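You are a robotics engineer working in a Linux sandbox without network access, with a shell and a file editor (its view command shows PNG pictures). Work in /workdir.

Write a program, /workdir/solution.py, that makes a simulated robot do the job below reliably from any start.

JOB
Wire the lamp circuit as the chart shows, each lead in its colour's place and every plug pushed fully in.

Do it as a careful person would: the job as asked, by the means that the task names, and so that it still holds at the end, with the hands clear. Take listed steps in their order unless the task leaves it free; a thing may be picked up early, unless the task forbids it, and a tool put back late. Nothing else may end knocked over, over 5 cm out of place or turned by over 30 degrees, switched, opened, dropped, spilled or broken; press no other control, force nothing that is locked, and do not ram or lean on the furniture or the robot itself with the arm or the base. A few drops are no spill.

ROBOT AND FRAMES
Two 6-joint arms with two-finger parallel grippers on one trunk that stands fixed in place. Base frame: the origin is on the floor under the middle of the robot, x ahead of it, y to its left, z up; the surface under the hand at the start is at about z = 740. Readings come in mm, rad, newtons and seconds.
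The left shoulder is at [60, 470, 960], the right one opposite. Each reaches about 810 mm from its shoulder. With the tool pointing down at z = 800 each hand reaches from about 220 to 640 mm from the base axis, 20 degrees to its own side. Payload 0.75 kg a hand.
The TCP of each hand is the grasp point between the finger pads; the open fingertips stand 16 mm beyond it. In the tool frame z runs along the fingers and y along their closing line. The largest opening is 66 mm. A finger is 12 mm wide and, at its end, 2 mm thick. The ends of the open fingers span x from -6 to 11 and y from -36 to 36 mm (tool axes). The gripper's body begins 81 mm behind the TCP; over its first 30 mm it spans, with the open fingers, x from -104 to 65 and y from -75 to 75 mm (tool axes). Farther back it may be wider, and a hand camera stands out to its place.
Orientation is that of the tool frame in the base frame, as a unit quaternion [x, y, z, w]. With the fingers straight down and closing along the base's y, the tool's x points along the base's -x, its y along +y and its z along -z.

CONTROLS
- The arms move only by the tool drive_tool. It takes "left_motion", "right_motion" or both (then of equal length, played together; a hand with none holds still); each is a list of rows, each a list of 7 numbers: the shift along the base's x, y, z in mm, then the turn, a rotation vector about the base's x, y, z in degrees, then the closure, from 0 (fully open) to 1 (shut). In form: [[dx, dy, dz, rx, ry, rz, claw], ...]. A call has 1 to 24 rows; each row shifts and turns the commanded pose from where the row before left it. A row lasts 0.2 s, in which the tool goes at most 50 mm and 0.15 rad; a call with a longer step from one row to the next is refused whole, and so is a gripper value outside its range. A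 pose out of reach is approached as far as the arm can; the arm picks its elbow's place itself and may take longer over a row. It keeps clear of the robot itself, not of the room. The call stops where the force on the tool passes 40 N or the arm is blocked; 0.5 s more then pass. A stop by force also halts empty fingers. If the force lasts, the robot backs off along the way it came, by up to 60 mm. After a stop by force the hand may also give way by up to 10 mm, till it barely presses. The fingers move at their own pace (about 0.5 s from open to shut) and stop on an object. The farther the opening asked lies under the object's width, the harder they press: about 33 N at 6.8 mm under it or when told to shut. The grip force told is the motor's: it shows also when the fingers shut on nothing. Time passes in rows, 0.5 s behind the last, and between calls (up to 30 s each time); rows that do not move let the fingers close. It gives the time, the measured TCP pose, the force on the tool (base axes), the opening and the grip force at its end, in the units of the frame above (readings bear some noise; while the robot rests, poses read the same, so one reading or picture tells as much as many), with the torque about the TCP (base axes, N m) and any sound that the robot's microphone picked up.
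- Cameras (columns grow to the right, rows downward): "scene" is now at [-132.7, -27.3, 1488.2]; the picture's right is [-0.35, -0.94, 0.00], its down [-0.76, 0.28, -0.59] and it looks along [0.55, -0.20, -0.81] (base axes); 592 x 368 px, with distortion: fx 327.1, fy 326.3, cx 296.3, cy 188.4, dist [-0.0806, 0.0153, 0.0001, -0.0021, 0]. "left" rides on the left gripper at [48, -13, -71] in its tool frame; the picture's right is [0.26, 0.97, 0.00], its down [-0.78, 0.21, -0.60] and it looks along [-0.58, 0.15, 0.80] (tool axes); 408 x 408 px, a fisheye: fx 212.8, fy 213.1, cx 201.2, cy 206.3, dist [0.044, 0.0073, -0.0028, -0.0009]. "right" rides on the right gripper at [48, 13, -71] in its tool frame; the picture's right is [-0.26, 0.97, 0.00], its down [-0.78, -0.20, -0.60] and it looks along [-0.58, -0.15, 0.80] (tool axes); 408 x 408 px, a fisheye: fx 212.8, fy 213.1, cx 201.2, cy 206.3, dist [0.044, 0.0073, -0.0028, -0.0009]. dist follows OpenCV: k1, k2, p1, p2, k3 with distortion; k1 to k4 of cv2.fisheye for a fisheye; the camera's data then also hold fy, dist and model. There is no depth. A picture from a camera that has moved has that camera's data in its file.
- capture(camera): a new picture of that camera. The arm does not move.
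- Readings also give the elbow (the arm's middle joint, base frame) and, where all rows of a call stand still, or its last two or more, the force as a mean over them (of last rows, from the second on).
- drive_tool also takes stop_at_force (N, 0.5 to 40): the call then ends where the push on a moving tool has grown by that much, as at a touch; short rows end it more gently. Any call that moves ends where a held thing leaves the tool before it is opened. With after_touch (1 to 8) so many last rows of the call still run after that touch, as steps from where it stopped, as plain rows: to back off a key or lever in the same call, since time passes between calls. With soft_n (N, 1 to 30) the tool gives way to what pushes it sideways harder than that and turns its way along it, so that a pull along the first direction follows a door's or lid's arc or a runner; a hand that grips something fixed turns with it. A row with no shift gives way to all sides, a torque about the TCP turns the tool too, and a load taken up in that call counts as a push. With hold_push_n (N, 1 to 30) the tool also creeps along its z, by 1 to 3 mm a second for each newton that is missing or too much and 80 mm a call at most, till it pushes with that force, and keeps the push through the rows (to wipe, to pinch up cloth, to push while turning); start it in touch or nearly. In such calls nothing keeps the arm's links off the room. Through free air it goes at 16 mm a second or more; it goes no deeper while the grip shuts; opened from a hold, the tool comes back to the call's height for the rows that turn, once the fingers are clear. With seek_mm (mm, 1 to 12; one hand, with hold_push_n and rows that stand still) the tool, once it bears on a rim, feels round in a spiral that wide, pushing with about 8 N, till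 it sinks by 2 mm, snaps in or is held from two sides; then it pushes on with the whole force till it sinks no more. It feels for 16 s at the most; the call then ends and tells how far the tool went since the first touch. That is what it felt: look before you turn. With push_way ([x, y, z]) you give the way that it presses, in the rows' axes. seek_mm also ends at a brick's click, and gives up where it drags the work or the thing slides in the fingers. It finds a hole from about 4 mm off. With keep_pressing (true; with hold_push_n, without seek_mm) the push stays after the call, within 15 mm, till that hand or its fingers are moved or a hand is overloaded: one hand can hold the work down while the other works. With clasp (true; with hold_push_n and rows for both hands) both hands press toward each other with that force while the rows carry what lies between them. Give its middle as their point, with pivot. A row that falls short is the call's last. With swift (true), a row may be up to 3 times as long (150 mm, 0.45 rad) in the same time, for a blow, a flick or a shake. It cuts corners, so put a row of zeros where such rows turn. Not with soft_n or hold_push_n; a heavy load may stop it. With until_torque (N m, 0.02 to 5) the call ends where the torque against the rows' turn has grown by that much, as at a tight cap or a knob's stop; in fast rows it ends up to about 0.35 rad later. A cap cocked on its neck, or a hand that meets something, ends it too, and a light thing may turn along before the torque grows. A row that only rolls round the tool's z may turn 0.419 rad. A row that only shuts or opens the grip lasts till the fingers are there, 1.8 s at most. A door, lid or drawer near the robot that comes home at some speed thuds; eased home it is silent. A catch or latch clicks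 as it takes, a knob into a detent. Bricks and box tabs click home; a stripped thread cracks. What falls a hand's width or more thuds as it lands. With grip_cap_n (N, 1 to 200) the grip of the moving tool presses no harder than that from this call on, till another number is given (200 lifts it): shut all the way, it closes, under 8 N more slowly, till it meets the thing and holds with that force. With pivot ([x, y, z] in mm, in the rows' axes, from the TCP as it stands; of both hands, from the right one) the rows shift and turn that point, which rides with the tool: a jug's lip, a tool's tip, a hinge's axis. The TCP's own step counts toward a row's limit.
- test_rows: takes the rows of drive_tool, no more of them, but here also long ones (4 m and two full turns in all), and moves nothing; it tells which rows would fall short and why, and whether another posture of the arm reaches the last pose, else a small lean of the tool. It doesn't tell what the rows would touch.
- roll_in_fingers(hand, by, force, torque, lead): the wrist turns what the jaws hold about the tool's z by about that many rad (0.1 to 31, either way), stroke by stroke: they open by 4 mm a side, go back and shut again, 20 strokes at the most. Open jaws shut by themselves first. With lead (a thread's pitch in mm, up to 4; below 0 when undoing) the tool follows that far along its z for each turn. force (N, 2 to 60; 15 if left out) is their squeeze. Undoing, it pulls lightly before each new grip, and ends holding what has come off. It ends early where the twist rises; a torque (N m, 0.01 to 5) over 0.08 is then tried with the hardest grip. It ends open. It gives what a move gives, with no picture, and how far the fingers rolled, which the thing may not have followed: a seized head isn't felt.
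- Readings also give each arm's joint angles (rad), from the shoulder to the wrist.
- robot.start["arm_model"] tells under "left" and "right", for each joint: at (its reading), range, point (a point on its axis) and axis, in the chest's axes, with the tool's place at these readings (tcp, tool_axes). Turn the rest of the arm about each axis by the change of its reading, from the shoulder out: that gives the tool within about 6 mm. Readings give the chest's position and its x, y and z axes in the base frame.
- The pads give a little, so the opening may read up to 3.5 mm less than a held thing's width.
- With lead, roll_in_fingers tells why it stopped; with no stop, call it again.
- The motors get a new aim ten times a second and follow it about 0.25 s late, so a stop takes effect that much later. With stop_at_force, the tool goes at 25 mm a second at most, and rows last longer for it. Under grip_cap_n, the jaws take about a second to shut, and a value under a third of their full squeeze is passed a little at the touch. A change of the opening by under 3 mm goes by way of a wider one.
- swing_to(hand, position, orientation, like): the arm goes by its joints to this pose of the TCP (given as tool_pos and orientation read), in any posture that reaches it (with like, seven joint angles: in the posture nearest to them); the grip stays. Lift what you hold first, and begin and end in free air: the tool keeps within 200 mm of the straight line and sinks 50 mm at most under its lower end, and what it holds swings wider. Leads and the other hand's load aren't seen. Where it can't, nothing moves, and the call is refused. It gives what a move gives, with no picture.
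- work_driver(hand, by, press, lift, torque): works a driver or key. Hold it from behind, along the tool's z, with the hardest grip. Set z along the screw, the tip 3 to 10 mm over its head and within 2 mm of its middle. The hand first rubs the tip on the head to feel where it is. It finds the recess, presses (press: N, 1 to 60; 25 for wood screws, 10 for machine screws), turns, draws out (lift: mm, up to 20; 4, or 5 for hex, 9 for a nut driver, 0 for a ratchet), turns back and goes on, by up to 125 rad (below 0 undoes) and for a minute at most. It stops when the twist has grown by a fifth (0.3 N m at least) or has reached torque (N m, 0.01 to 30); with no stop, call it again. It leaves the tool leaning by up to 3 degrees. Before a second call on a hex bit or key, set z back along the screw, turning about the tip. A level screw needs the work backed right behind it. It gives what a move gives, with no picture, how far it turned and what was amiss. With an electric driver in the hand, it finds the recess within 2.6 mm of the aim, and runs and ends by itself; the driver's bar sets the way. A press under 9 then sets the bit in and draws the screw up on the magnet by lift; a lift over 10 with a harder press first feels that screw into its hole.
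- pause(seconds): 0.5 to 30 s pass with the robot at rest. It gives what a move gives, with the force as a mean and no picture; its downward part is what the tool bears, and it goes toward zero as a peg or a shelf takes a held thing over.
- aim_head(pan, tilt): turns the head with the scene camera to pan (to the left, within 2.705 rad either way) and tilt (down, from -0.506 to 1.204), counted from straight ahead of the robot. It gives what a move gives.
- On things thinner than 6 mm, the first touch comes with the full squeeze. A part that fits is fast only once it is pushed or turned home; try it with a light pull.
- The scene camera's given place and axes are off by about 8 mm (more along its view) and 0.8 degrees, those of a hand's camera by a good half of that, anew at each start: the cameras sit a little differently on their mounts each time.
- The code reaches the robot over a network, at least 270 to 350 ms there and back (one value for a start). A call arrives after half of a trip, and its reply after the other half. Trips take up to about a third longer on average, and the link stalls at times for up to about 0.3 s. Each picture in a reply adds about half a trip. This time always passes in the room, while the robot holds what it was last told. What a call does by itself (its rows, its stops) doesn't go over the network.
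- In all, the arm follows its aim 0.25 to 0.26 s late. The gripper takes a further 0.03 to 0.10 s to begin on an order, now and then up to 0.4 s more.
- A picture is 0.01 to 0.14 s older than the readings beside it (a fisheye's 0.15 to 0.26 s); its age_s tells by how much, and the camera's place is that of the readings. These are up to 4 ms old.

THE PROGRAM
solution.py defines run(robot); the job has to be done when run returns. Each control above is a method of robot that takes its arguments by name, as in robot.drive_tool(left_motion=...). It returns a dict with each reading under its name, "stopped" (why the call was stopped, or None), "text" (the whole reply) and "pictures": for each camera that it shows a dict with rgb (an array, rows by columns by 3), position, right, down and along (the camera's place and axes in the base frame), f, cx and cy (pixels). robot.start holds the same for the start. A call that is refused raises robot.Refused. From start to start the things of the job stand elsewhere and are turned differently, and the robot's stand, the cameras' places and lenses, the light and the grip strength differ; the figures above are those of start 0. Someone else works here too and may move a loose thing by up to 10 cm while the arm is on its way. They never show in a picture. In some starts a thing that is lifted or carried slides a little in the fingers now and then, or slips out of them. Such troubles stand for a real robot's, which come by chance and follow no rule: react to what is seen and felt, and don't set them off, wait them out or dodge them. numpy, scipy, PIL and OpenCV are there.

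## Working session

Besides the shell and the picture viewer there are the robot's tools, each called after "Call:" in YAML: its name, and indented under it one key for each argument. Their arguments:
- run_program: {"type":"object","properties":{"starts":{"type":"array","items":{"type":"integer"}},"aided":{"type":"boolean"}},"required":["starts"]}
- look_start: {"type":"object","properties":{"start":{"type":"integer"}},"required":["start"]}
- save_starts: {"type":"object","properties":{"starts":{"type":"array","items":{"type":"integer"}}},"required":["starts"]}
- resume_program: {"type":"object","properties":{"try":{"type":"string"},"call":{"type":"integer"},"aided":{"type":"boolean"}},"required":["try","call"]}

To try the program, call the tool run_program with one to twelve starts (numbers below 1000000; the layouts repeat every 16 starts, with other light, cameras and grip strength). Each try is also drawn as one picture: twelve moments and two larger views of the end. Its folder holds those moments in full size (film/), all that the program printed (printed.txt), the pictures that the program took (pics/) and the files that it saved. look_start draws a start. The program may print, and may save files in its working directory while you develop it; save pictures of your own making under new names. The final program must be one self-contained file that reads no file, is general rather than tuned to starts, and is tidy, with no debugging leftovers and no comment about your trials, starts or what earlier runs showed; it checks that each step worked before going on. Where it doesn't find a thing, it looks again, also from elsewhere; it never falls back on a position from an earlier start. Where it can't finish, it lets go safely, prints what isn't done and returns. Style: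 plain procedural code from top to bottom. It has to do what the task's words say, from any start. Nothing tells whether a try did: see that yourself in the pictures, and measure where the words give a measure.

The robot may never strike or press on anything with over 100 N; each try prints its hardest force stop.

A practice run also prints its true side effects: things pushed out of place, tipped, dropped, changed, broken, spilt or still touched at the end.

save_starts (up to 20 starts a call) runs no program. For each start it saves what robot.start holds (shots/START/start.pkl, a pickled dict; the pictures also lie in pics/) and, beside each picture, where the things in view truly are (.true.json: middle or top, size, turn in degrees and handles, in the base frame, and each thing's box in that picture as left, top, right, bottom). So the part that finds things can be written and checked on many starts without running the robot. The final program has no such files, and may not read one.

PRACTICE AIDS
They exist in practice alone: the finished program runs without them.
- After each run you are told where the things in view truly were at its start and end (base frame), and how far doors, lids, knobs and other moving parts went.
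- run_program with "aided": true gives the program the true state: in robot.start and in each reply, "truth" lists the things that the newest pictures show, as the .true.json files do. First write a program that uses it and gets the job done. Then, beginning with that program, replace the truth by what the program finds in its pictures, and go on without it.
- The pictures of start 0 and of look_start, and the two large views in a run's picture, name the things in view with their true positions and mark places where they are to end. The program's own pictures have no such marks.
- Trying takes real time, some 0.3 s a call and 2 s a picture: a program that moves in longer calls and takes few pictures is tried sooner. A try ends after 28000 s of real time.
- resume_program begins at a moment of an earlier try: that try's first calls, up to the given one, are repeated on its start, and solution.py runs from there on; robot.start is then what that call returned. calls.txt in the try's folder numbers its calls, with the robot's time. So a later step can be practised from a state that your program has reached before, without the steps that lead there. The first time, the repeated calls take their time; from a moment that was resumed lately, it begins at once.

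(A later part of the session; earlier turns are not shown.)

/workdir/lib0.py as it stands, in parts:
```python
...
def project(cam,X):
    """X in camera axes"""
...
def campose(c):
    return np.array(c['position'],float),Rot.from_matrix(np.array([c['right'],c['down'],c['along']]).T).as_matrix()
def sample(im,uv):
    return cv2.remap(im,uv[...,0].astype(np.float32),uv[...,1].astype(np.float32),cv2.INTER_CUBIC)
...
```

Call:
run_program:
  starts: [5,8,15]
  aided: true

```text
start 5: the program ran to its end; ended at 164 s after 137 calls; force stops 0; side effects: none; picture: runs/007_start5/film.png
truly, at the start (base frame, mm): red test lead middle [318.0, 212.0, 743.0]; red banana plug middle [396.0, 291.0, 746.0], turned -90.0 degrees; red banana plug middle [395.0, 131.0, 746.0], turned -90.0 degrees; yellow test lead middle [314.0, 215.0, 742.0]; yellow banana plug middle [417.0, 349.0, 746.0], turned -86.0 degrees; yellow banana plug middle [433.0, 95.0, 746.0], turned -86.0 degrees; blue test lead middle [333.0, -104.0, 743.0]; blue banana plug middle [393.0, -11.0, 746.0], turned -79.0 degrees; blue banana plug middle [424.0, -168.0, 746.0], turned -79.0 degrees; black test lead middle [274.0, -81.0, 742.0]; black banana plug middle [402.0, 28.0, 746.0], turned -98.0 degrees; black banana plug middle [365.0, -223.0, 746.0], turned -98.0 degrees; ammeter middle [550.0, 0.0, 802.0], turned -90.0 degrees; lamp box middle [537.0, -135.0, 800.0], turned -89.0 degrees; battery supply middle [550.0, 155.0, 795.0], turned -90.0 degrees; switch box middle [539.0, 297.0, 780.0], turned -89.0 degrees
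truly, at the end (base frame, mm): red test lead middle [318.0, 212.0, 743.0]; red banana plug middle [396.0, 291.0, 746.0], turned -90.0 degrees; red banana plug middle [395.0, 131.0, 746.0], turned -90.0 degrees; yellow test lead middle [314.0, 215.0, 742.0]; yellow banana plug middle [417.0, 349.0, 746.0], turned -86.0 degrees; yellow banana plug middle [433.0, 95.0, 746.0], turned -86.0 degrees; blue test lead middle [333.0, -104.0, 743.0]; blue banana plug middle [393.0, -11.0, 746.0], turned -79.0 degrees; blue banana plug middle [424.0, -168.0, 746.0], turned -79.0 degrees; black test lead middle [274.0, -81.0, 742.0]; black banana plug middle [402.0, 28.0, 746.0], turned -98.0 degrees; black banana plug middle [365.0, -223.0, 746.0], turned -98.0 degrees; switch box middle [539.0, 297.0, 780.0], turned -89.0 degrees; red t-shirt middle [556.0, -469.0, 774.0]; battery supply middle [550.0, 155.0, 795.0], turned -90.0 degrees; lamp box middle [537.0, -135.0, 800.0], turned -89.0 degrees
0.7] F [2.3, 3.3, 0.6] w 65.6 0.0 
104 jt pos [417.2, -119.9, 792.5] err [ 0.8 -3.3  2.3] [ 0.6 -0.2  0.1] F [2.2, 3.2, -0.2] w 65.6 0.0 
105 jt pos [430.3, -108.5, 804.4] err [-5.1 -3.8  2.1] [0.3 0.5 0.5] F [-4.4, -5.3, 1.2] w 65.6 0.1 
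106 jt pos [419.8, -120.0, 783.4] err [ 1.9 -2.7  7.2] [ 0.8 -0.6  0.5] F [0.9, 0.8, 2.8] w 65.6 0.0 
107 jt pos [417.6, -124.3, 776.3] err [-0.2 -1.5  7.4] [ 1.2 -0.4  0.2] F [0.8, 0.9, 1.8] w 65.6 0.1 
108 jt pos [419.5, -124.2, 784.9] err [-9.2 -6.2 -9. ] [-0.8  0.8  1.2] F [-0.4, -0.2, -4.1] w 65.6 0.0 
109 jt pos [411.6, -119.9, 782.8] err [-2.  -4.9 -1.9] [-0.   0.1  0.1] F [4.3, 5.4, -2.1] w 65.6 0.0 
110 jt pos [422.4, -121.4, 788.8] err [-8.2 -6.7 -9.4] [-0.7  1.1  0.5] F [-1.1, -0.6, -3.4] w 65.6 0.0 
111 jt pos [425.3, -118.2, 800.1] err [-5.  -5.2 -8.2] [-0.7  0.5  0.6] F [1.3, 3.6, -3.5] w 65.6 0.0 
112 jt pos [424.5, -120.2, 800.6] err [-3.3 -7.4 -1.5] [0.1 0.2 0.2] F [-2.8, -3.2, -0.6] w 65.6 0.0 
113 jt pos [412.3, -110.5, 796.3] err [ 0.3 -2.2  7.2] [ 0.9 -0.4  0.2] F [0.4, 0.2, 2.0] w 65.6 0.1 
114 jt pos [426.8, -127.4, 792.4] err [-1.7  0.2  5.6] [ 0.8 -0.5  0.8] F [1.3, 1.2, 3.1] w 65.6 0.0 
115 jt pos [427.3, -112.2, 804.8] err [ -4.5  -8.8 -11.5] [-0.9  0.7  0.2] F [1.0, -0.2, -3.9] w 65.6 0.0 
116 jt pos [437.1, -111.8, 811.2] err [-5.1 -4.1 -1.4] [0.3 0.2 0.4] F [-3.6, -4.8, -0.1] w 65.6 0.1 
117 jt pos [429.6, -118.1, 802.7] err [-3.1 -5.8  3. ] [0.4 0.2 0.3] F [-4.1, -6.7, 1.5] w 65.6 0.1 
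118 jt pos [425.2, -125.9, 794.4] err [-3.5 -0.3  2.9] [ 0.4 -0.1  0.9] F [3.1, 4.0, -0.6] w 65.6 0.0 
119 jt pos [423.2, -116.3, 798.8] err [-3.1 -5.6  3.1] [-0.   0.1  0.6] F [-4.2, -6.2, 2.3] w 65.6 0.2 
120 jt pos [433.7, -107.6, 795.1] err [-5.4 -1.6  3.3] [0.5 0.2 0.8] F [-3.2, -3.9, 2.2] w 65.6 0.1 
121 jt pos [429.2, -125.3, 786.6] err [-2.9 -1.6 -1.8] [0.1 0.  1. ] F [3.0, 4.0, -1.9] w 65.6 0.1 
122 jt pos [420.2, -112.5, 785.1] err [-1.3 -4.4  0.8] [ 0.4 -0.1  0.3] F [2.5, 2.7, 0.1] w 65.6 0.1 
123 jt pos [424.6, -122.7, 784.4] err [-3.4 -0.4  2.4] [ 0.7 -0.1  0.8] F [2.3, 3.2, -0.3] w 65.6 0.0 
124 jt pos [433.8, -125.4, 797.3] err [-8.  -6.4 -9. ] [-0.5  0.9  0.9] F [-0.6, 0.2, -4.0] w 65.6 0.0 
125 jt pos [425.4, -113.2, 796.4] err [-1.1 -4.4  3.5] [ 0.6 -0.2  0. ] F [0.4, -1.2, -0.1] w 65.6 0.0 
126 jt pos [423.8, -115.0, 792.1] err [-2.2 -6.   3.6] [0.4 0.1 0.2] F [-2.6, -4.9, 1.9] w 65.6 0.0 
127  pos [325.5, -380.7, 1001.6] err [-4.5 -0.7  1.6] [ 1.   0.7 -0.1] F [-0.4, 0.2, -2.8] w 65.6 0.1

start 8: the program ran to its end; ended at 163 s after 137 calls; force stops 0; side effects: none; picture: runs/007_start8/film.png
truly, at the start (base frame, mm): red test lead middle [351.0, 202.0, 743.0]; red banana plug middle [411.0, 295.0, 746.0], turned -79.0 degrees; red banana plug middle [442.0, 138.0, 746.0], turned -79.0 degrees; yellow test lead middle [327.0, 188.0, 742.0]; yellow banana plug middle [410.0, 335.0, 746.0], turned -78.0 degrees; yellow banana plug middle [462.0, 86.0, 746.0], turned -78.0 degrees; blue test lead middle [368.0, -74.0, 743.0]; blue banana plug middle [455.0, -5.0, 746.0], turned -97.0 degrees; blue banana plug middle [434.0, -163.0, 746.0], turned -97.0 degrees; black test lead middle [314.0, -99.0, 742.0]; black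 banana plug middle [413.0, 38.0, 746.0], turned -85.0 degrees; black banana plug middle [436.0, -215.0, 746.0], turned -85.0 degrees; ammeter middle [588.0, 0.0, 802.0], turned -91.0 degrees; lamp box middle [600.0, -142.0, 800.0], turned -90.0 degrees; battery supply middle [600.0, 155.0, 795.0], turned -90.0 degrees; switch box middle [596.0, 297.0, 780.0], turned -85.0 degrees
truly, at the end (base frame, mm): red test lead middle [351.0, 202.0, 743.0]; red banana plug middle [411.0, 295.0, 746.0], turned -79.0 degrees; red banana plug middle [442.0, 138.0, 746.0], turned -79.0 degrees; yellow test lead middle [327.0, 188.0, 742.0]; yellow banana plug middle [410.0, 335.0, 746.0], turned -78.0 degrees; yellow banana plug middle [462.0, 86.0, 746.0], turned -78.0 degrees; blue test lead middle [368.0, -74.0, 743.0]; blue banana plug middle [455.0, -5.0, 746.0], turned -97.0 degrees; blue banana plug middle [434.0, -163.0, 746.0], turned -97.0 degrees; black test lead middle [314.0, -99.0, 742.0]; black banana plug middle [413.0, 38.0, 746.0], turned -85.0 degrees; black banana plug middle [436.0, -215.0, 746.0], turned -85.0 degrees; switch box middle [596.0, 297.0, 780.0], turned -85.0 degrees; red t-shirt middle [606.0, -469.0, 774.0]; battery supply middle [600.0, 155.0, 795.0], turned -90.0 degrees; lamp box middle [600.0, -142.0, 800.0], turned -90.0 degrees
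0.2] w 65.5 0.0 
104 jt pos [479.2, -124.1, 792.8] err [ -8.7  -7.8 -11.3] [-0.9  0.9  0.6] F [0.1, -0.3, -3.7] w 65.5 0.0 
105 jt pos [474.6, -114.6, 793.4] err [-2.1 -5.4 -1.2] [0.2 0.1 0.4] F [4.2, 4.0, -0.9] w 65.5 0.0 
106 jt pos [471.0, -122.1, 788.4] err [-4.5 -2.6 -4.8] [-0.1  0.3  0.8] F [4.5, 5.2, -2.8] w 65.5 0.0 
107 jt pos [464.7, -122.1, 783.7] err [-1.6 -7.5 -6.3] [-0.1  0.6 -0.1] F [4.7, 5.3, -2.9] w 65.5 0.2 
108 jt pos [478.9, -110.6, 798.6] err [-6.9 -4.9 -4.3] [-0.4  0.7  0.6] F [-2.3, -2.5, 0.6] w 65.5 0.1 
109 jt pos [468.6, -118.9, 782.8] err [ 0.9 -3.2  7.9] [ 0.5 -0.7  0.4] F [-1.1, -1.0, 1.7] w 65.5 0.0 
110 jt pos [466.0, -122.2, 775.3] err [-1.1 -0.8  8.4] [ 1.3 -0.3  0.2] F [0.3, 0.4, 1.9] w 65.5 0.1 
111 jt pos [472.0, -123.1, 783.8] err [ -6.7  -5.5 -10.2] [-1.1  0.8  1. ] F [0.7, 0.2, -4.4] w 65.5 0.1 
112 jt pos [461.7, -119.1, 778.8] err [-1.8 -6.5 -5.3] [ 0.   0.4 -0.3] F [4.4, 6.0, -4.2] w 65.5 0.1 
113 jt pos [473.0, -122.4, 785.6] err [ -7.4  -7.7 -12.7] [-0.6  1.2  0.4] F [-0.7, 0.8, -4.8] w 65.5 0.0 
114 jt pos [474.9, -119.1, 797.7] err [ -5.6  -6.3 -11.6] [-1.   1.1  1.2] F [0.8, 1.2, -3.0] w 65.5 0.0 
115 jt pos [474.7, -119.9, 799.2] err [-2.8 -7.6 -3.3] [-0.3  0.4  0.6] F [-1.4, -1.5, -0.4] w 65.5 0.1 
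116 jt pos [461.4, -108.0, 795.2] err [-0.4 -2.4  6.4] [ 0.8 -0.5  0. ] F [1.3, 1.1, 2.1] w 65.5 0.1 
117 jt pos [476.6, -129.0, 792.0] err [-1.6 -1.6  5.8] [ 0.8 -0.1  0.2] F [-2.1, -2.4, 2.1] w 65.5 0.1 
118 jt pos [477.6, -112.1, 805.6] err [ -5.3  -8.5 -12.6] [-1.   1.   0.4] F [1.1, 0.9, -3.7] w 65.5 0.0 
119 jt pos [487.7, -112.2, 813.5] err [-5.3 -2.9 -0.6] [0.2 0.1 0.5] F [-6.3, -5.4, 0.5] w 65.5 0.2 
120 jt pos [479.8, -117.4, 802.8] err [-2.2 -4.6  3.1] [ 0.5  0.3 -0. ] F [-4.9, -5.8, 1.2] w 65.5 0.1 
121 jt pos [475.1, -125.1, 792.6] err [-3.1  0.2  1.4] [ 0.4 -0.4  1.1] F [1.8, 2.1, 0.9] w 65.5 0.0 
122 jt pos [472.1, -116.4, 798.3] err [-3.2 -6.4  2.9] [-0.2 -0.3  0.7] F [-5.4, -4.8, 1.1] w 65.5 0.0 
123 jt pos [483.4, -109.3, 796.2] err [-6.4 -1.4  4.5] [0.5 0.2 0.7] F [-4.6, -4.7, 2.2] w 65.5 0.0 
124 jt pos [477.9, -123.4, 789.0] err [-3.7  0.8  1.3] [ 0.1 -0.1  0.9] F [0.4, 1.4, -0.4] w 65.5 0.1 
125 jt pos [471.9, -111.2, 787.5] err [ 0.1 -4.2  3.7] [ 0.4 -0.3  0. ] F [0.0, 0.2, 1.2] w 65.5 0.0 
126 jt pos [476.0, -124.3, 785.0] err [-1.6 -2.   4. ] [ 0.7 -0.3  0.8] F [1.8, 1.4, 1.7] w 65.5 0.0 
127  pos [331.4, -380.5, 1004.8] err [ 1.4 -0.5  4.8] [ 0.8 -0.2 -0.1] F [2.8, 2.4, -0.3] w 65.5 0.0

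start 15: the program ran to its end; ended at 159 s after 137 calls; force stops 0; side effects: none; picture: runs/007_start15/film.png
truly, at the start (base frame, mm): red test lead middle [257.0, 80.0, 743.0]; red banana plug middle [356.0, 129.0, 746.0], turned -110.0 degrees; red banana plug middle [302.0, -21.0, 746.0], turned -110.0 degrees; yellow test lead middle [222.0, 82.0, 742.0]; yellow banana plug middle [356.0, 185.0, 746.0], turned -101.0 degrees; yellow banana plug middle [306.0, -65.0, 746.0], turned -101.0 degrees; blue test lead middle [280.0, -242.0, 743.0]; blue banana plug middle [361.0, -167.0, 746.0], turned -94.0 degrees; blue banana plug middle [351.0, -326.0, 746.0], turned -94.0 degrees; black test lead middle [210.0, -236.0, 742.0]; black banana plug middle [334.0, -121.0, 746.0], turned -96.0 degrees; black banana plug middle [307.0, -374.0, 746.0], turned -96.0 degrees; battery supply middle [500.0, 5.0, 795.0], turned -90.0 degrees; ammeter middle [493.0, -148.0, 802.0], turned -95.0 degrees; switch box middle [500.0, 147.0, 780.0], turned -90.0 degrees; lamp box middle [494.0, -299.0, 800.0], turned -96.0 degrees
truly, at the end (base frame, mm): red test lead middle [257.0, 80.0, 743.0]; red banana plug middle [356.0, 129.0, 746.0], turned -110.0 degrees; red banana plug middle [302.0, -21.0, 746.0], turned -110.0 degrees; yellow test lead middle [222.0, 82.0, 742.0]; yellow banana plug middle [356.0, 185.0, 746.0], turned -101.0 degrees; yellow banana plug middle [306.0, -65.0, 746.0], turned -101.0 degrees; blue test lead middle [280.0, -242.0, 743.0]; blue banana plug middle [361.0, -167.0, 746.0], turned -94.0 degrees; blue banana plug middle [351.0, -326.0, 746.0], turned -94.0 degrees; black test lead middle [210.0, -236.0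, 742.0]; black banana plug middle [334.0, -121.0, 746.0], turned -96.0 degrees; black banana plug middle [307.0, -374.0, 746.0], turned -96.0 degrees; lamp box middle [494.0, -299.0, 800.0], turned -96.0 degrees; ammeter middle [493.0, -148.0, 802.0], turned -95.0 degrees; switch box middle [500.0, 147.0, 780.0], turned -90.0 degrees; red t-shirt middle [506.0, -619.0, 774.0]
8] F [4.5, 3.0, -3.2] w 65.7 0.1 
104 jt pos [368.1, -271.3, 790.2] err [-1.  -1.9  2. ] [ 0.3 -0.2  0.5] F [1.7, 1.0, -0.3] w 65.7 0.1 
105 jt pos [368.9, -274.6, 790.7] err [-7.4 -5.1 -4.2] [-0.2  0.7 -0.2] F [0.6, 1.9, -3.3] w 65.7 0.0 
106 jt pos [363.7, -265.4, 789.4] err [-1.3 -2.3  1.9] [ 0.4 -0.2  0. ] F [1.9, 0.8, -1.6] w 65.7 0.1 
107 jt pos [374.9, -270.3, 793.2] err [-6.7 -4.   0.1] [-0.2  0.4  0.7] F [-1.8, -2.1, -1.0] w 65.7 0.2 
108 jt pos [374.6, -262.0, 801.3] err [-6.2 -7.  -4.8] [-0.4  0.7 -0.1] F [0.1, -0.7, -2.7] w 65.7 0.1 
109 jt pos [367.4, -277.7, 788.2] err [-0.4 -2.7  5.5] [ 0.8 -0.6  0. ] F [0.2, -0.2, 0.2] w 65.7 0.1 
110 jt pos [376.1, -269.5, 794.3] err [-6.7 -5.3 -4.4] [-0.6  0.7  0.7] F [1.2, 2.4, -2.9] w 65.7 0.0 
111 jt pos [386.8, -274.9, 797.4] err [-5.  -3.4  2.3] [0.3 0.2 0.1] F [-3.5, -2.0, 2.6] w 65.7 0.1 
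112 jt pos [384.3, -253.7, 796.8] err [-2.9 -6.   1.6] [ 0.1  0.2 -0.1] F [-2.7, -3.4, 1.7] w 65.7 0.1 
113 jt pos [369.8, -267.1, 796.1] err [-0.3 -3.  -1.3] [0.2 0.1 0.2] F [3.9, 3.5, -4.8] w 65.7 0.2 
114 jt pos [377.1, -271.6, 802.1] err [-6.1 -7.8 -4.3] [-0.5  0.8  0.5] F [-0.1, -1.2, -3.4] w 65.7 0.1 
115 jt pos [382.5, -272.6, 794.9] err [-4.7 -3.7  1.5] [0.1 0.1 0.5] F [-3.9, -2.6, 2.1] w 65.7 0.1 
116 jt pos [379.2, -262.0, 795.3] err [-2.  -5.6 -1.8] [-0.3  0.5 -0.3] F [2.0, 2.1, -4.1] w 65.7 0.1 
117 jt pos [386.0, -265.2, 802.1] err [-7.6 -5.5 -6.1] [-0.7  0.8  0.8] F [-0.6, 0.2, -2.7] w 65.7 0.1 
118 jt pos [382.9, -273.5, 794.6] err [-1.6  0.5  4.4] [ 0.9 -0.6  0.5] F [0.2, 0.9, 2.2] w 65.7 0.0 
119 jt pos [369.2, -272.4, 788.7] err [-0.6 -2.7  3.5] [ 0.5 -0.4  0.1] F [0.7, 0.4, 0.9] w 65.7 0.1 
120 jt pos [377.1, -273.3, 792.6] err [-6.1 -4.3 -1.6] [-0.4  0.4  0.8] F [-1.5, -1.9, 0.3] w 65.7 0.0 
121 jt pos [372.3, -262.7, 797.3] err [-0.3 -4.9 -1.4] [ 0.   0.4 -0.2] F [3.5, 3.8, -3.0] w 65.7 0.1 
122 jt pos [383.0, -262.8, 796.2] err [-4.4 -3.6  2. ] [0.2 0.2 0.5] F [-4.6, -1.7, 1.5] w 65.7 0.0 
123 jt pos [380.0, -266.7, 799.5] err [-1.4 -2.9 -2.1] [-0.   0.2  0.2] F [4.3, 2.8, -2.2] w 65.7 0.0 
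124 jt pos [369.5, -262.8, 791.8] err [-1.8 -3.2  4.2] [ 0.1 -0.3  0.1] F [-0.9, -2.4, 1.5] w 65.7 0.0 
125 jt pos [373.2, -276.8, 790.0] err [-3.4 -0.8  3.4] [ 0.4 -0.2  0.3] F [-1.2, -0.6, 1.3] w 65.7 0.1 
126 jt pos [366.4, -281.8, 791.1] err [-2.2 -1.2 -1. ] [-0.2  0.2  0.2] F [3.7, 3.3, -3.8] w 65.7 0.1 
127  pos [325.5, -380.1, 999.2] err [-4.5 -0.1 -0.8] [0.1 0.7 0.1] F [0.3, 0.9, -3.3] w 65.7 0.0
```

```bash
cd /workdir; ls runs; head -12 runs/*start8/printed.txt | cut -c1-600; grep -l stopped\ in runs/*/printed.txt
```

```text
002_start1
003_start0
004_start5
005_start5
006_start5
007_start15
007_start5
007_start8
1  pos [328.4, -379.7, 1004.8] err [-1.6  0.3  4.8] [0.9 0.3 0. ] F [4.2, 2.4, 1.6] w 66.2 0.0 
2  pos [329.7, 201.8, 955.2] err [-0.3  1.8  5.2] [-0.1 -0.3 -0.2] F [2.8, -1.1, 2.3] w 66.2 0.0 
270 0 {'stopped': None, 'text': 'every row is in reach', 'every row is in reach': '', 'truth': [{'name': 'red test lead', 'centre': [351.0, 202.0, 743.0], 'corners': [[330.0, 270.0, 742.0], [354.0, 136.0, 742.0], [414.0, 133.0, 746.0], [383.0, 290.0, 746.0]], 'top_z': 746.0}, {'name': 'red banana plug', 'centre': [411.0, 295.0, 746.0], 'size': [12.0, 12.0, 59.0], 'yaw': -79.0, 'tilt': 90, 'foot_top_z': [740.0, 752.0]}, {'name': 'red banana plug', 'centre': [442.0, 138.0, 746.0], 'size': [12.0, 12.0, 59.0], 'yaw': -79.0, 'tilt': 90, 'foot_top_z': [740.0, 752.0]}, {'name': 'yellow test lead', 'c
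270 10 {'stopped': None, 'text': 'every row is in reach', 'every row is in reach': '', 'truth': [{'name': 'red test lead', 'centre': [351.0, 202.0, 743.0], 'corners': [[330.0, 270.0, 742.0], [354.0, 136.0, 742.0], [414.0, 133.0, 746.0], [383.0, 290.0, 746.0]], 'top_z': 746.0}, {'name': 'red banana plug', 'centre': [411.0, 295.0, 746.0], 'size': [12.0, 12.0, 59.0], 'yaw': -79.0, 'tilt': 90, 'foot_top_z': [740.0, 752.0]}, {'name': 'red banana plug', 'centre': [442.0, 138.0, 746.0], 'size': [12.0, 12.0, 59.0], 'yaw': -79.0, 'tilt': 90, 'foot_top_z': [740.0, 752.0]}, {'name': 'yellow test lead', '
280 20 {'stopped': None, 'text': 'every row is in reach', 'every row is in reach': '', 'truth': [{'name': 'red test lead', 'centre': [351.0, 202.0, 743.0], 'corners': [[330.0, 270.0, 742.0], [354.0, 136.0, 742.0], [414.0, 133.0, 746.0], [383.0, 290.0, 746.0]], 'top_z': 746.0}, {'name': 'red banana plug', 'centre': [411.0, 295.0, 746.0], 'size': [12.0, 12.0, 59.0], 'yaw': -79.0, 'tilt': 90, 'foot_top_z': [740.0, 752.0]}, {'name': 'red banana plug', 'centre': [442.0, 138.0, 746.0], 'size': [12.0, 12.0, 59.0], 'yaw': -79.0, 'tilt': 90, 'foot_top_z': [740.0, 752.0]}, {'name': 'yellow test lead', '
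300 20 {'stopped': None, 'text': 'every row is in reach', 'every row is in reach': '', 'truth': [{'name': 'red test lead', 'centre': [351.0, 202.0, 743.0], 'corners': [[330.0, 270.0, 742.0], [354.0, 136.0, 742.0], [414.0, 133.0, 746.0], [383.0, 290.0, 746.0]], 'top_z': 746.0}, {'name': 'red banana plug', 'centre': [411.0, 295.0, 746.0], 'size': [12.0, 12.0, 59.0], 'yaw': -79.0, 'tilt': 90, 'foot_top_z': [740.0, 752.0]}, {'name': 'red banana plug', 'centre': [442.0, 138.0, 746.0], 'size': [12.0, 12.0, 59.0], 'yaw': -79.0, 'tilt': 90, 'foot_top_z': [740.0, 752.0]}, {'name': 'yellow test lead', '
320 20 {'stopped': None, 'text': 'every row is in reach', 'every row is in reach': '', 'truth': [{'name': 'red test lead', 'centre': [351.0, 202.0, 743.0], 'corners': [[330.0, 270.0, 742.0], [354.0, 136.0, 742.0], [414.0, 133.0, 746.0], [383.0, 290.0, 746.0]], 'top_z': 746.0}, {'name': 'red banana plug', 'centre': [411.0, 295.0, 746.0], 'size': [12.0, 12.0, 59.0], 'yaw': -79.0, 'tilt': 90, 'foot_top_z': [740.0, 752.0]}, {'name': 'red banana plug', 'centre': [442.0, 138.0, 746.0], 'size': [12.0, 12.0, 59.0], 'yaw': -79.0, 'tilt': 90, 'foot_top_z': [740.0, 752.0]}, {'name': 'yellow test lead', '
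300 30 {'stopped': None, 'text': 'every row is in reach', 'every row is in reach': '', 'truth': [{'name': 'red test lead', 'centre': [351.0, 202.0, 743.0], 'corners': [[330.0, 270.0, 742.0], [354.0, 136.0, 742.0], [414.0, 133.0, 746.0], [383.0, 290.0, 746.0]], 'top_z': 746.0}, {'name': 'red banana plug', 'centre': [411.0, 295.0, 746.0], 'size': [12.0, 12.0, 59.0], 'yaw': -79.0, 'tilt': 90, 'foot_top_z': [740.0, 752.0]}, {'name': 'red banana plug', 'centre': [442.0, 138.0, 746.0], 'size': [12.0, 12.0, 59.0], 'yaw': -79.0, 'tilt': 90, 'foot_top_z': [740.0, 752.0]}, {'name': 'yellow test lead', '
320 30 {'stopped': None, 'text': 'every row is in reach', 'every row is in reach': '', 'truth': [{'name': 'red test lead', 'centre': [351.0, 202.0, 743.0], 'corners': [[330.0, 270.0, 742.0], [354.0, 136.0, 742.0], [414.0, 133.0, 746.0], [383.0, 290.0, 746.0]], 'top_z': 746.0}, {'name': 'red banana plug', 'centre': [411.0, 295.0, 746.0], 'size': [12.0, 12.0, 59.0], 'yaw': -79.0, 'tilt': 90, 'foot_top_z': [740.0, 752.0]}, {'name': 'red banana plug', 'centre': [442.0, 138.0, 746.0], 'size': [12.0, 12.0, 59.0], 'yaw': -79.0, 'tilt': 90, 'foot_top_z': [740.0, 752.0]}, {'name': 'yellow test lead', '
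340 30 {'stopped': None, 'text': 'every row is in reach', 'every row is in reach': '', 'truth': [{'name': 'red test lead', 'centre': [351.0, 202.0, 743.0], 'corners': [[330.0, 270.0, 742.0], [354.0, 136.0, 742.0], [414.0, 133.0, 746.0], [383.0, 290.0, 746.0]], 'top_z': 746.0}, {'name': 'red banana plug', 'centre': [411.0, 295.0, 746.0], 'size': [12.0, 12.0, 59.0], 'yaw': -79.0, 'tilt': 90, 'foot_top_z': [740.0, 752.0]}, {'name': 'red banana plug', 'centre': [442.0, 138.0, 746.0], 'size': [12.0, 12.0, 59.0], 'yaw': -79.0, 'tilt': 90, 'foot_top_z': [740.0, 752.0]}, {'name': 'yellow test lead', '
3  pos [308.4, 172.1, 806.0] err [-1.6  2.1  6. ] [-0.2 -0.5 -0.2] F [0.8, -0.7, 2.0] w 66.2 0.0 
4 fing pos [308.7, 171.8, 804.9] err [-1.3  1.8  4.9] [-0.3 -0.6 -0.2] F [0.7, -0.2, 2.6] w 66.2 0.0 
runs/004_start5/printed.txt
runs/005_start5/printed.txt
```

```bash
cd /workdir; python3 -c "
from lib0 import *
ims=[]
for st in(5,8,15):
    L=pickle.load(open(f'runs/007_start{st}/log.pkl','rb'))
    f=[list(r['pictures'].values())[0]['rgb'][::-1,::-1,::-1] for t,c,r in L if t=='fing' and c is None]
    if st!=8: ims.append(np.hstack([f[0],f[3],f[4],f[7]]))
c=L[-1][2]['pictures']['scene'];p,R=campose(c)
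row=[]
for z in(840,860,880):
    y,x=np.meshgrid(np.arange(680,-680,-2.5),np.arange(400,-200,-2.5))
    im=sample(c['rgb'],project(c,(np.stack([x,y,0*x+z],-1)-p)@R))[:,:,::-1]*1
    im=cv2.convertScaleAbs(im,alpha=1.6)
    for s in(1,-1):cv2.circle(im,(int((680-470*s)/2.5),int(340/2.5)),40,(0,0,255))
    cv2.line(im,(0,80),(600,80),(0,255,0));row.append(im)
ims.append(np.hstack(row)[:,:1632])
cv2.imwrite('tmp/a.png',np.vstack(ims))
"
```

```text
(no output)
```

View /workdir/tmp/a.png

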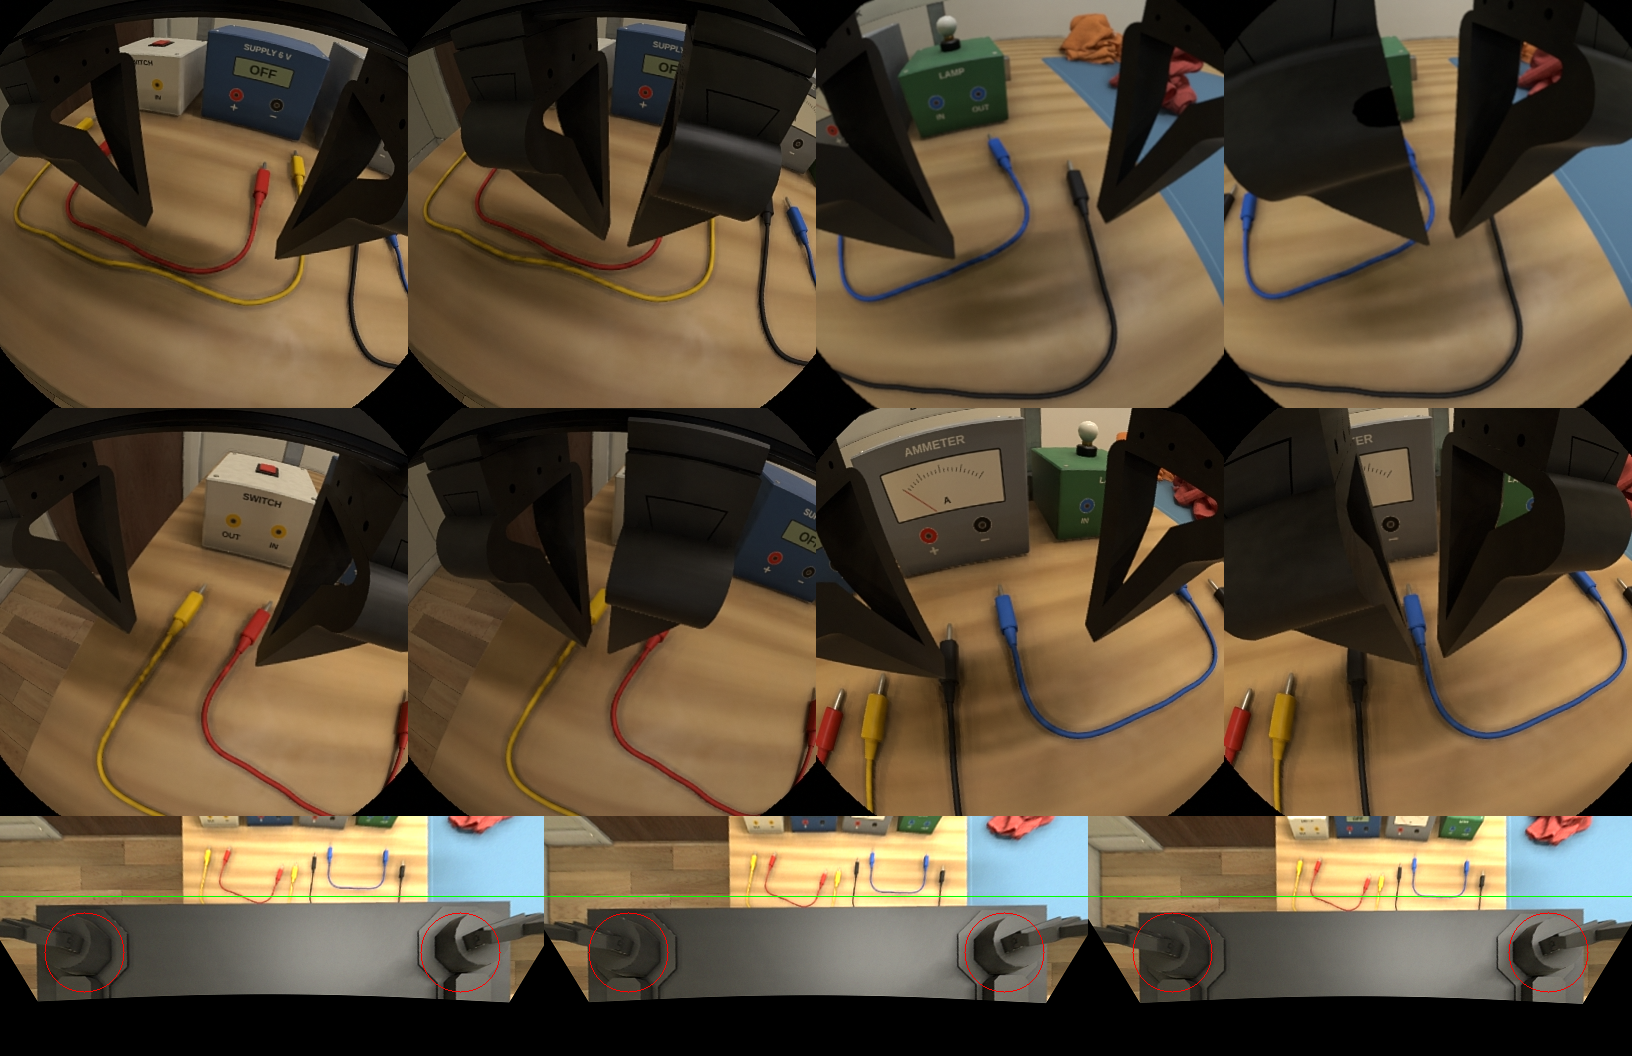

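```bash
cd /workdir; cat > fing.py <<'EOF'
from lib0 import *
from scipy.optimize import least_squares
from scipy.ndimage import gaussian_filter1d
np.set_printoptions(precision=2,suppress=True,linewidth=200)
def nominal(h):
    s=-1 if h=='left' else 1
    return np.array([48.,12.7*s,-71.5]),Rot.from_rotvec([-31.2,-24,72.4] if s<0 else [-25.7,-33.3,100.8],degrees=True).as_matrix()
def segs(g,w,p):
    out=[]
    for s in(1,-1):
        f=lambda x,y,z:np.array([x,s*(w/2+y),z])
        mid=f(0,1,8)
        sees_inner=s*p[1]<w/2
        out.append((f(g[0]+2*g[1],g[2]+2*g[3],14),f(g[0]+22*g[1],g[2]+22*g[3],-6),mid,s))
        if sees_inner:
            out.append((f(-g[4]-2*g[5],g[6],14),f(-g[4]-32*g[5],g[6]+32*g[7],-16),mid,s))
            out.append((f(-4,g[6],16),f(4,g[6],16),f(0,8,8),s))
        else:
            out.append((f(g[0]+2*g[1],g[6],14),f(g[0]+22*g[1],g[6]+22*g[7],-6),f(0,8,8),s))
    return out
def pts(g,w,p0):
    X=[];T=[];M=[];S=[]
    for a,b,m,s in segs(g,w,p0):
        n=14 if abs(a[2]-b[2])>1 else 5
        X+=list(np.linspace(a,b,n));T+=[(b-a)/np.linalg.norm(b-a)]*n;M+=[m]*n;S+=[s]*n
    return map(np.array,(X,T,M,S))
def normals(c,p,R,X,T,M):
    u=project(c,(X-p)@R);t=project(c,(X+T-p)@R)-u;n=np.c_[-t[:,1],t[:,0]];n/=np.linalg.norm(n,axis=1)[:,None]
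    n*=np.sign(((u-project(c,(M-p)@R))*n).sum(1))[:,None]
    return u,n
def trace(im,u,n,rng):
    s=np.arange(-rng-2,rng+2.01,.25)
    pr=sample(im,u[:,None]+s[None,:,None]*n[:,None]);g=gaussian_filter1d(pr,3,axis=1,order=1)*4
    j=g[:,8:-8].argmax(1)+8;i=np.arange(len(u));a,b,c=g[i,j-1],g[i,j],g[i,j+1]
    ok=(b>=a)&(b>=c)&(b>6)
    return u+n*(s[j]+.125*(a-c)/np.minimum(a-2*b+c,-1e-6))[:,None]*ok[:,None],ok
def pose(h,v):
    p,R=nominal(h);return p+v[:3],Rot.from_rotvec(v[3:],degrees=True).as_matrix()@R
def rob(e):return np.sign(e)*np.sqrt(np.log1p(e*e))
def calib(h,c,w,g):
    p,R=nominal(h);im=c['rgb'].astype(np.float32).mean(2)
    X,T,M,S=pts(g,w,p);u,n=normals(c,p,R,X,T,M)
    L=cv2.GaussianBlur(np.log(im+15),(0,0),1.5);gx,gy=cv2.Sobel(L,-1,1,0)/8,cv2.Sobel(L,-1,0,1)/8
    d=np.stack(np.meshgrid(np.arange(-9,9.1,.75),np.arange(-9,9.1,.75),np.arange(-15,15.1,1.5)),-1).reshape(-1,3)@R.T
    U=project(c,(X[None]-p-d[:,None])@R)
    sc=np.minimum(sample(gx,U)*n[:,0]+sample(gy,U)*n[:,1],.15).mean(1)
    v=np.r_[d[sc.argmax()],0,0,0]
    for rng in(3,2):
        u,n=normals(c,*pose(h,v),X,T,M);q,ok=trace(im,u,n,rng)
        def f(v):
            p,R=pose(h,v);return np.r_[rob(((project(c,(X-p)@R)-q)*n).sum(1)[ok]/.5),v[:3]/5,v[3:]/.3]
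        v=least_squares(f,v).x
    return v,sc.max(),ok.mean(),np.median(abs(f(v)[:-6]))
if __name__=='__main__':
    g=np.array([6,.2,2,.55,6,.2,0,0]);D=[]
    for st in(5,8,15):
        L=pickle.load(open(f'runs/007_start{st}/log.pkl','rb'))
        for h in('left','right'):
            D.append((h,[(L[i][2]['pictures'][h],L[i-1][2][h+'_gripper_width']) for i in range(len(L)) if L[i][0]=='fing' and h in L[i][2].get('pictures',{})]))
    for it in range(4):
        V=[calib(h,*d[0],g)[0] for h,d in D] if it<2 else V
        obs=[]
        for (h,d),v in zip(D,V):
            for c,w in d[:3]:
                p0=pose(h,v)[0]
                X,T,M,S=pts(g,w,p0);u,n=normals(c,*pose(h,v),X,T,M);q,ok=trace(c['rgb'].astype(np.float32).mean(2),u,n,8 if it<2 else 2)
                obs.append((p0,q,n,ok))
        def f(x):
            g=x[:8];r=[[(g[0]-6)/.2,(g[4]-6)/.5]];k=0
            for (h,d),v in zip(D,x[8:].reshape(-1,6)):
                p,R=pose(h,v);r.append(np.r_[v[:3]/5,v[3:]/.3])
                for c,w in d[:3]:
                    p0,q,n,ok=obs[k];k+=1;X=list(pts(g,w,p0))[0]
                    r.append(rob(((project(c,(X-p)@R)-q)*n).sum(1)[ok]/.5))
            return np.concatenate(r)
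        x=least_squares(f,np.r_[g,np.ravel(V)]).x;g=x[:8];V=x[8:].reshape(-1,6);print(np.round(g,3).tolist(),np.median(abs(f(x))))
    ims=[]
    for (h,d),v in zip(D,V):
        print(h,v,calib(h,*d[0],g)[0],calib(h,*d[1],g)[0])
        for c,w in d[::3]:
            im=cv2.resize(c['rgb'][:,:,::-1],None,fx=3,fy=3,interpolation=cv2.INTER_CUBIC);p,R=pose(h,v)
            for u in project(c,(list(pts(g,w,p))[0]-p)@R):cv2.circle(im,tuple(((u+.5)*3-.5).round().astype(int)),1,(0,255,0),-1)
            ims.append(im[::-1,::-1][400:850,300:900])
    cv2.imwrite('tmp/a.png',np.vstack([np.hstack(ims[0:3]),np.hstack(ims[8:11])]))
EOF
python3 fing.py
```

```text
[5.685, 0.202, 0.819, 0.403, 4.014, 0.359, 0.426, 0.091] 0.25882965996803453
[5.685, 0.199, 1.59, 0.432, 3.86, 0.354, 0.091, 0.091] 0.2298194314811576
[5.694, 0.198, 1.599, 0.435, 3.906, 0.354, 0.095, 0.092] 0.2345265297428067
[5.695, 0.197, 1.593, 0.435, 3.907, 0.354, 0.094, 0.092] 0.23065121090657703
left [ 0.8   1.61 -6.38 -0.08 -0.11 -0.38] [ 0.78  1.77 -6.32 -0.   -0.1  -0.34] [ 0.82  1.92 -6.59  0.06 -0.06 -0.26]
right [-6.78  1.68  8.77  0.12 -0.01 -0.72] [-6.84  1.88  8.97  0.2  -0.04 -0.65] [-6.82  2.02  8.57  0.24  0.05 -0.56]
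left [-1.24  3.09 -0.93 -0.41  0.24  0.29] [-1.06  3.08 -0.97 -0.39  0.15  0.27] [-1.11  3.08 -0.77 -0.37  0.14  0.25]
right [-2.34 -0.68 -2.9   0.33  0.25  0.29] [-2.08 -1.02 -2.9   0.18  0.09  0.19] [-2.21 -1.05 -2.74  0.17  0.13  0.16]
left [-0.91 -7.46 -7.28  0.04  0.06 -0.12] [-0.85 -7.23 -7.11  0.12  0.01 -0.04] [-0.79 -7.12 -7.61  0.22  0.08 -0.01]
right [-7.98 -3.33  4.63  0.14 -0.58  0.1 ] [-8.09 -3.54  4.34  0.   -0.45  0.05] [-8.36 -3.5   4.56  0.08 -0.27  0.02]
```

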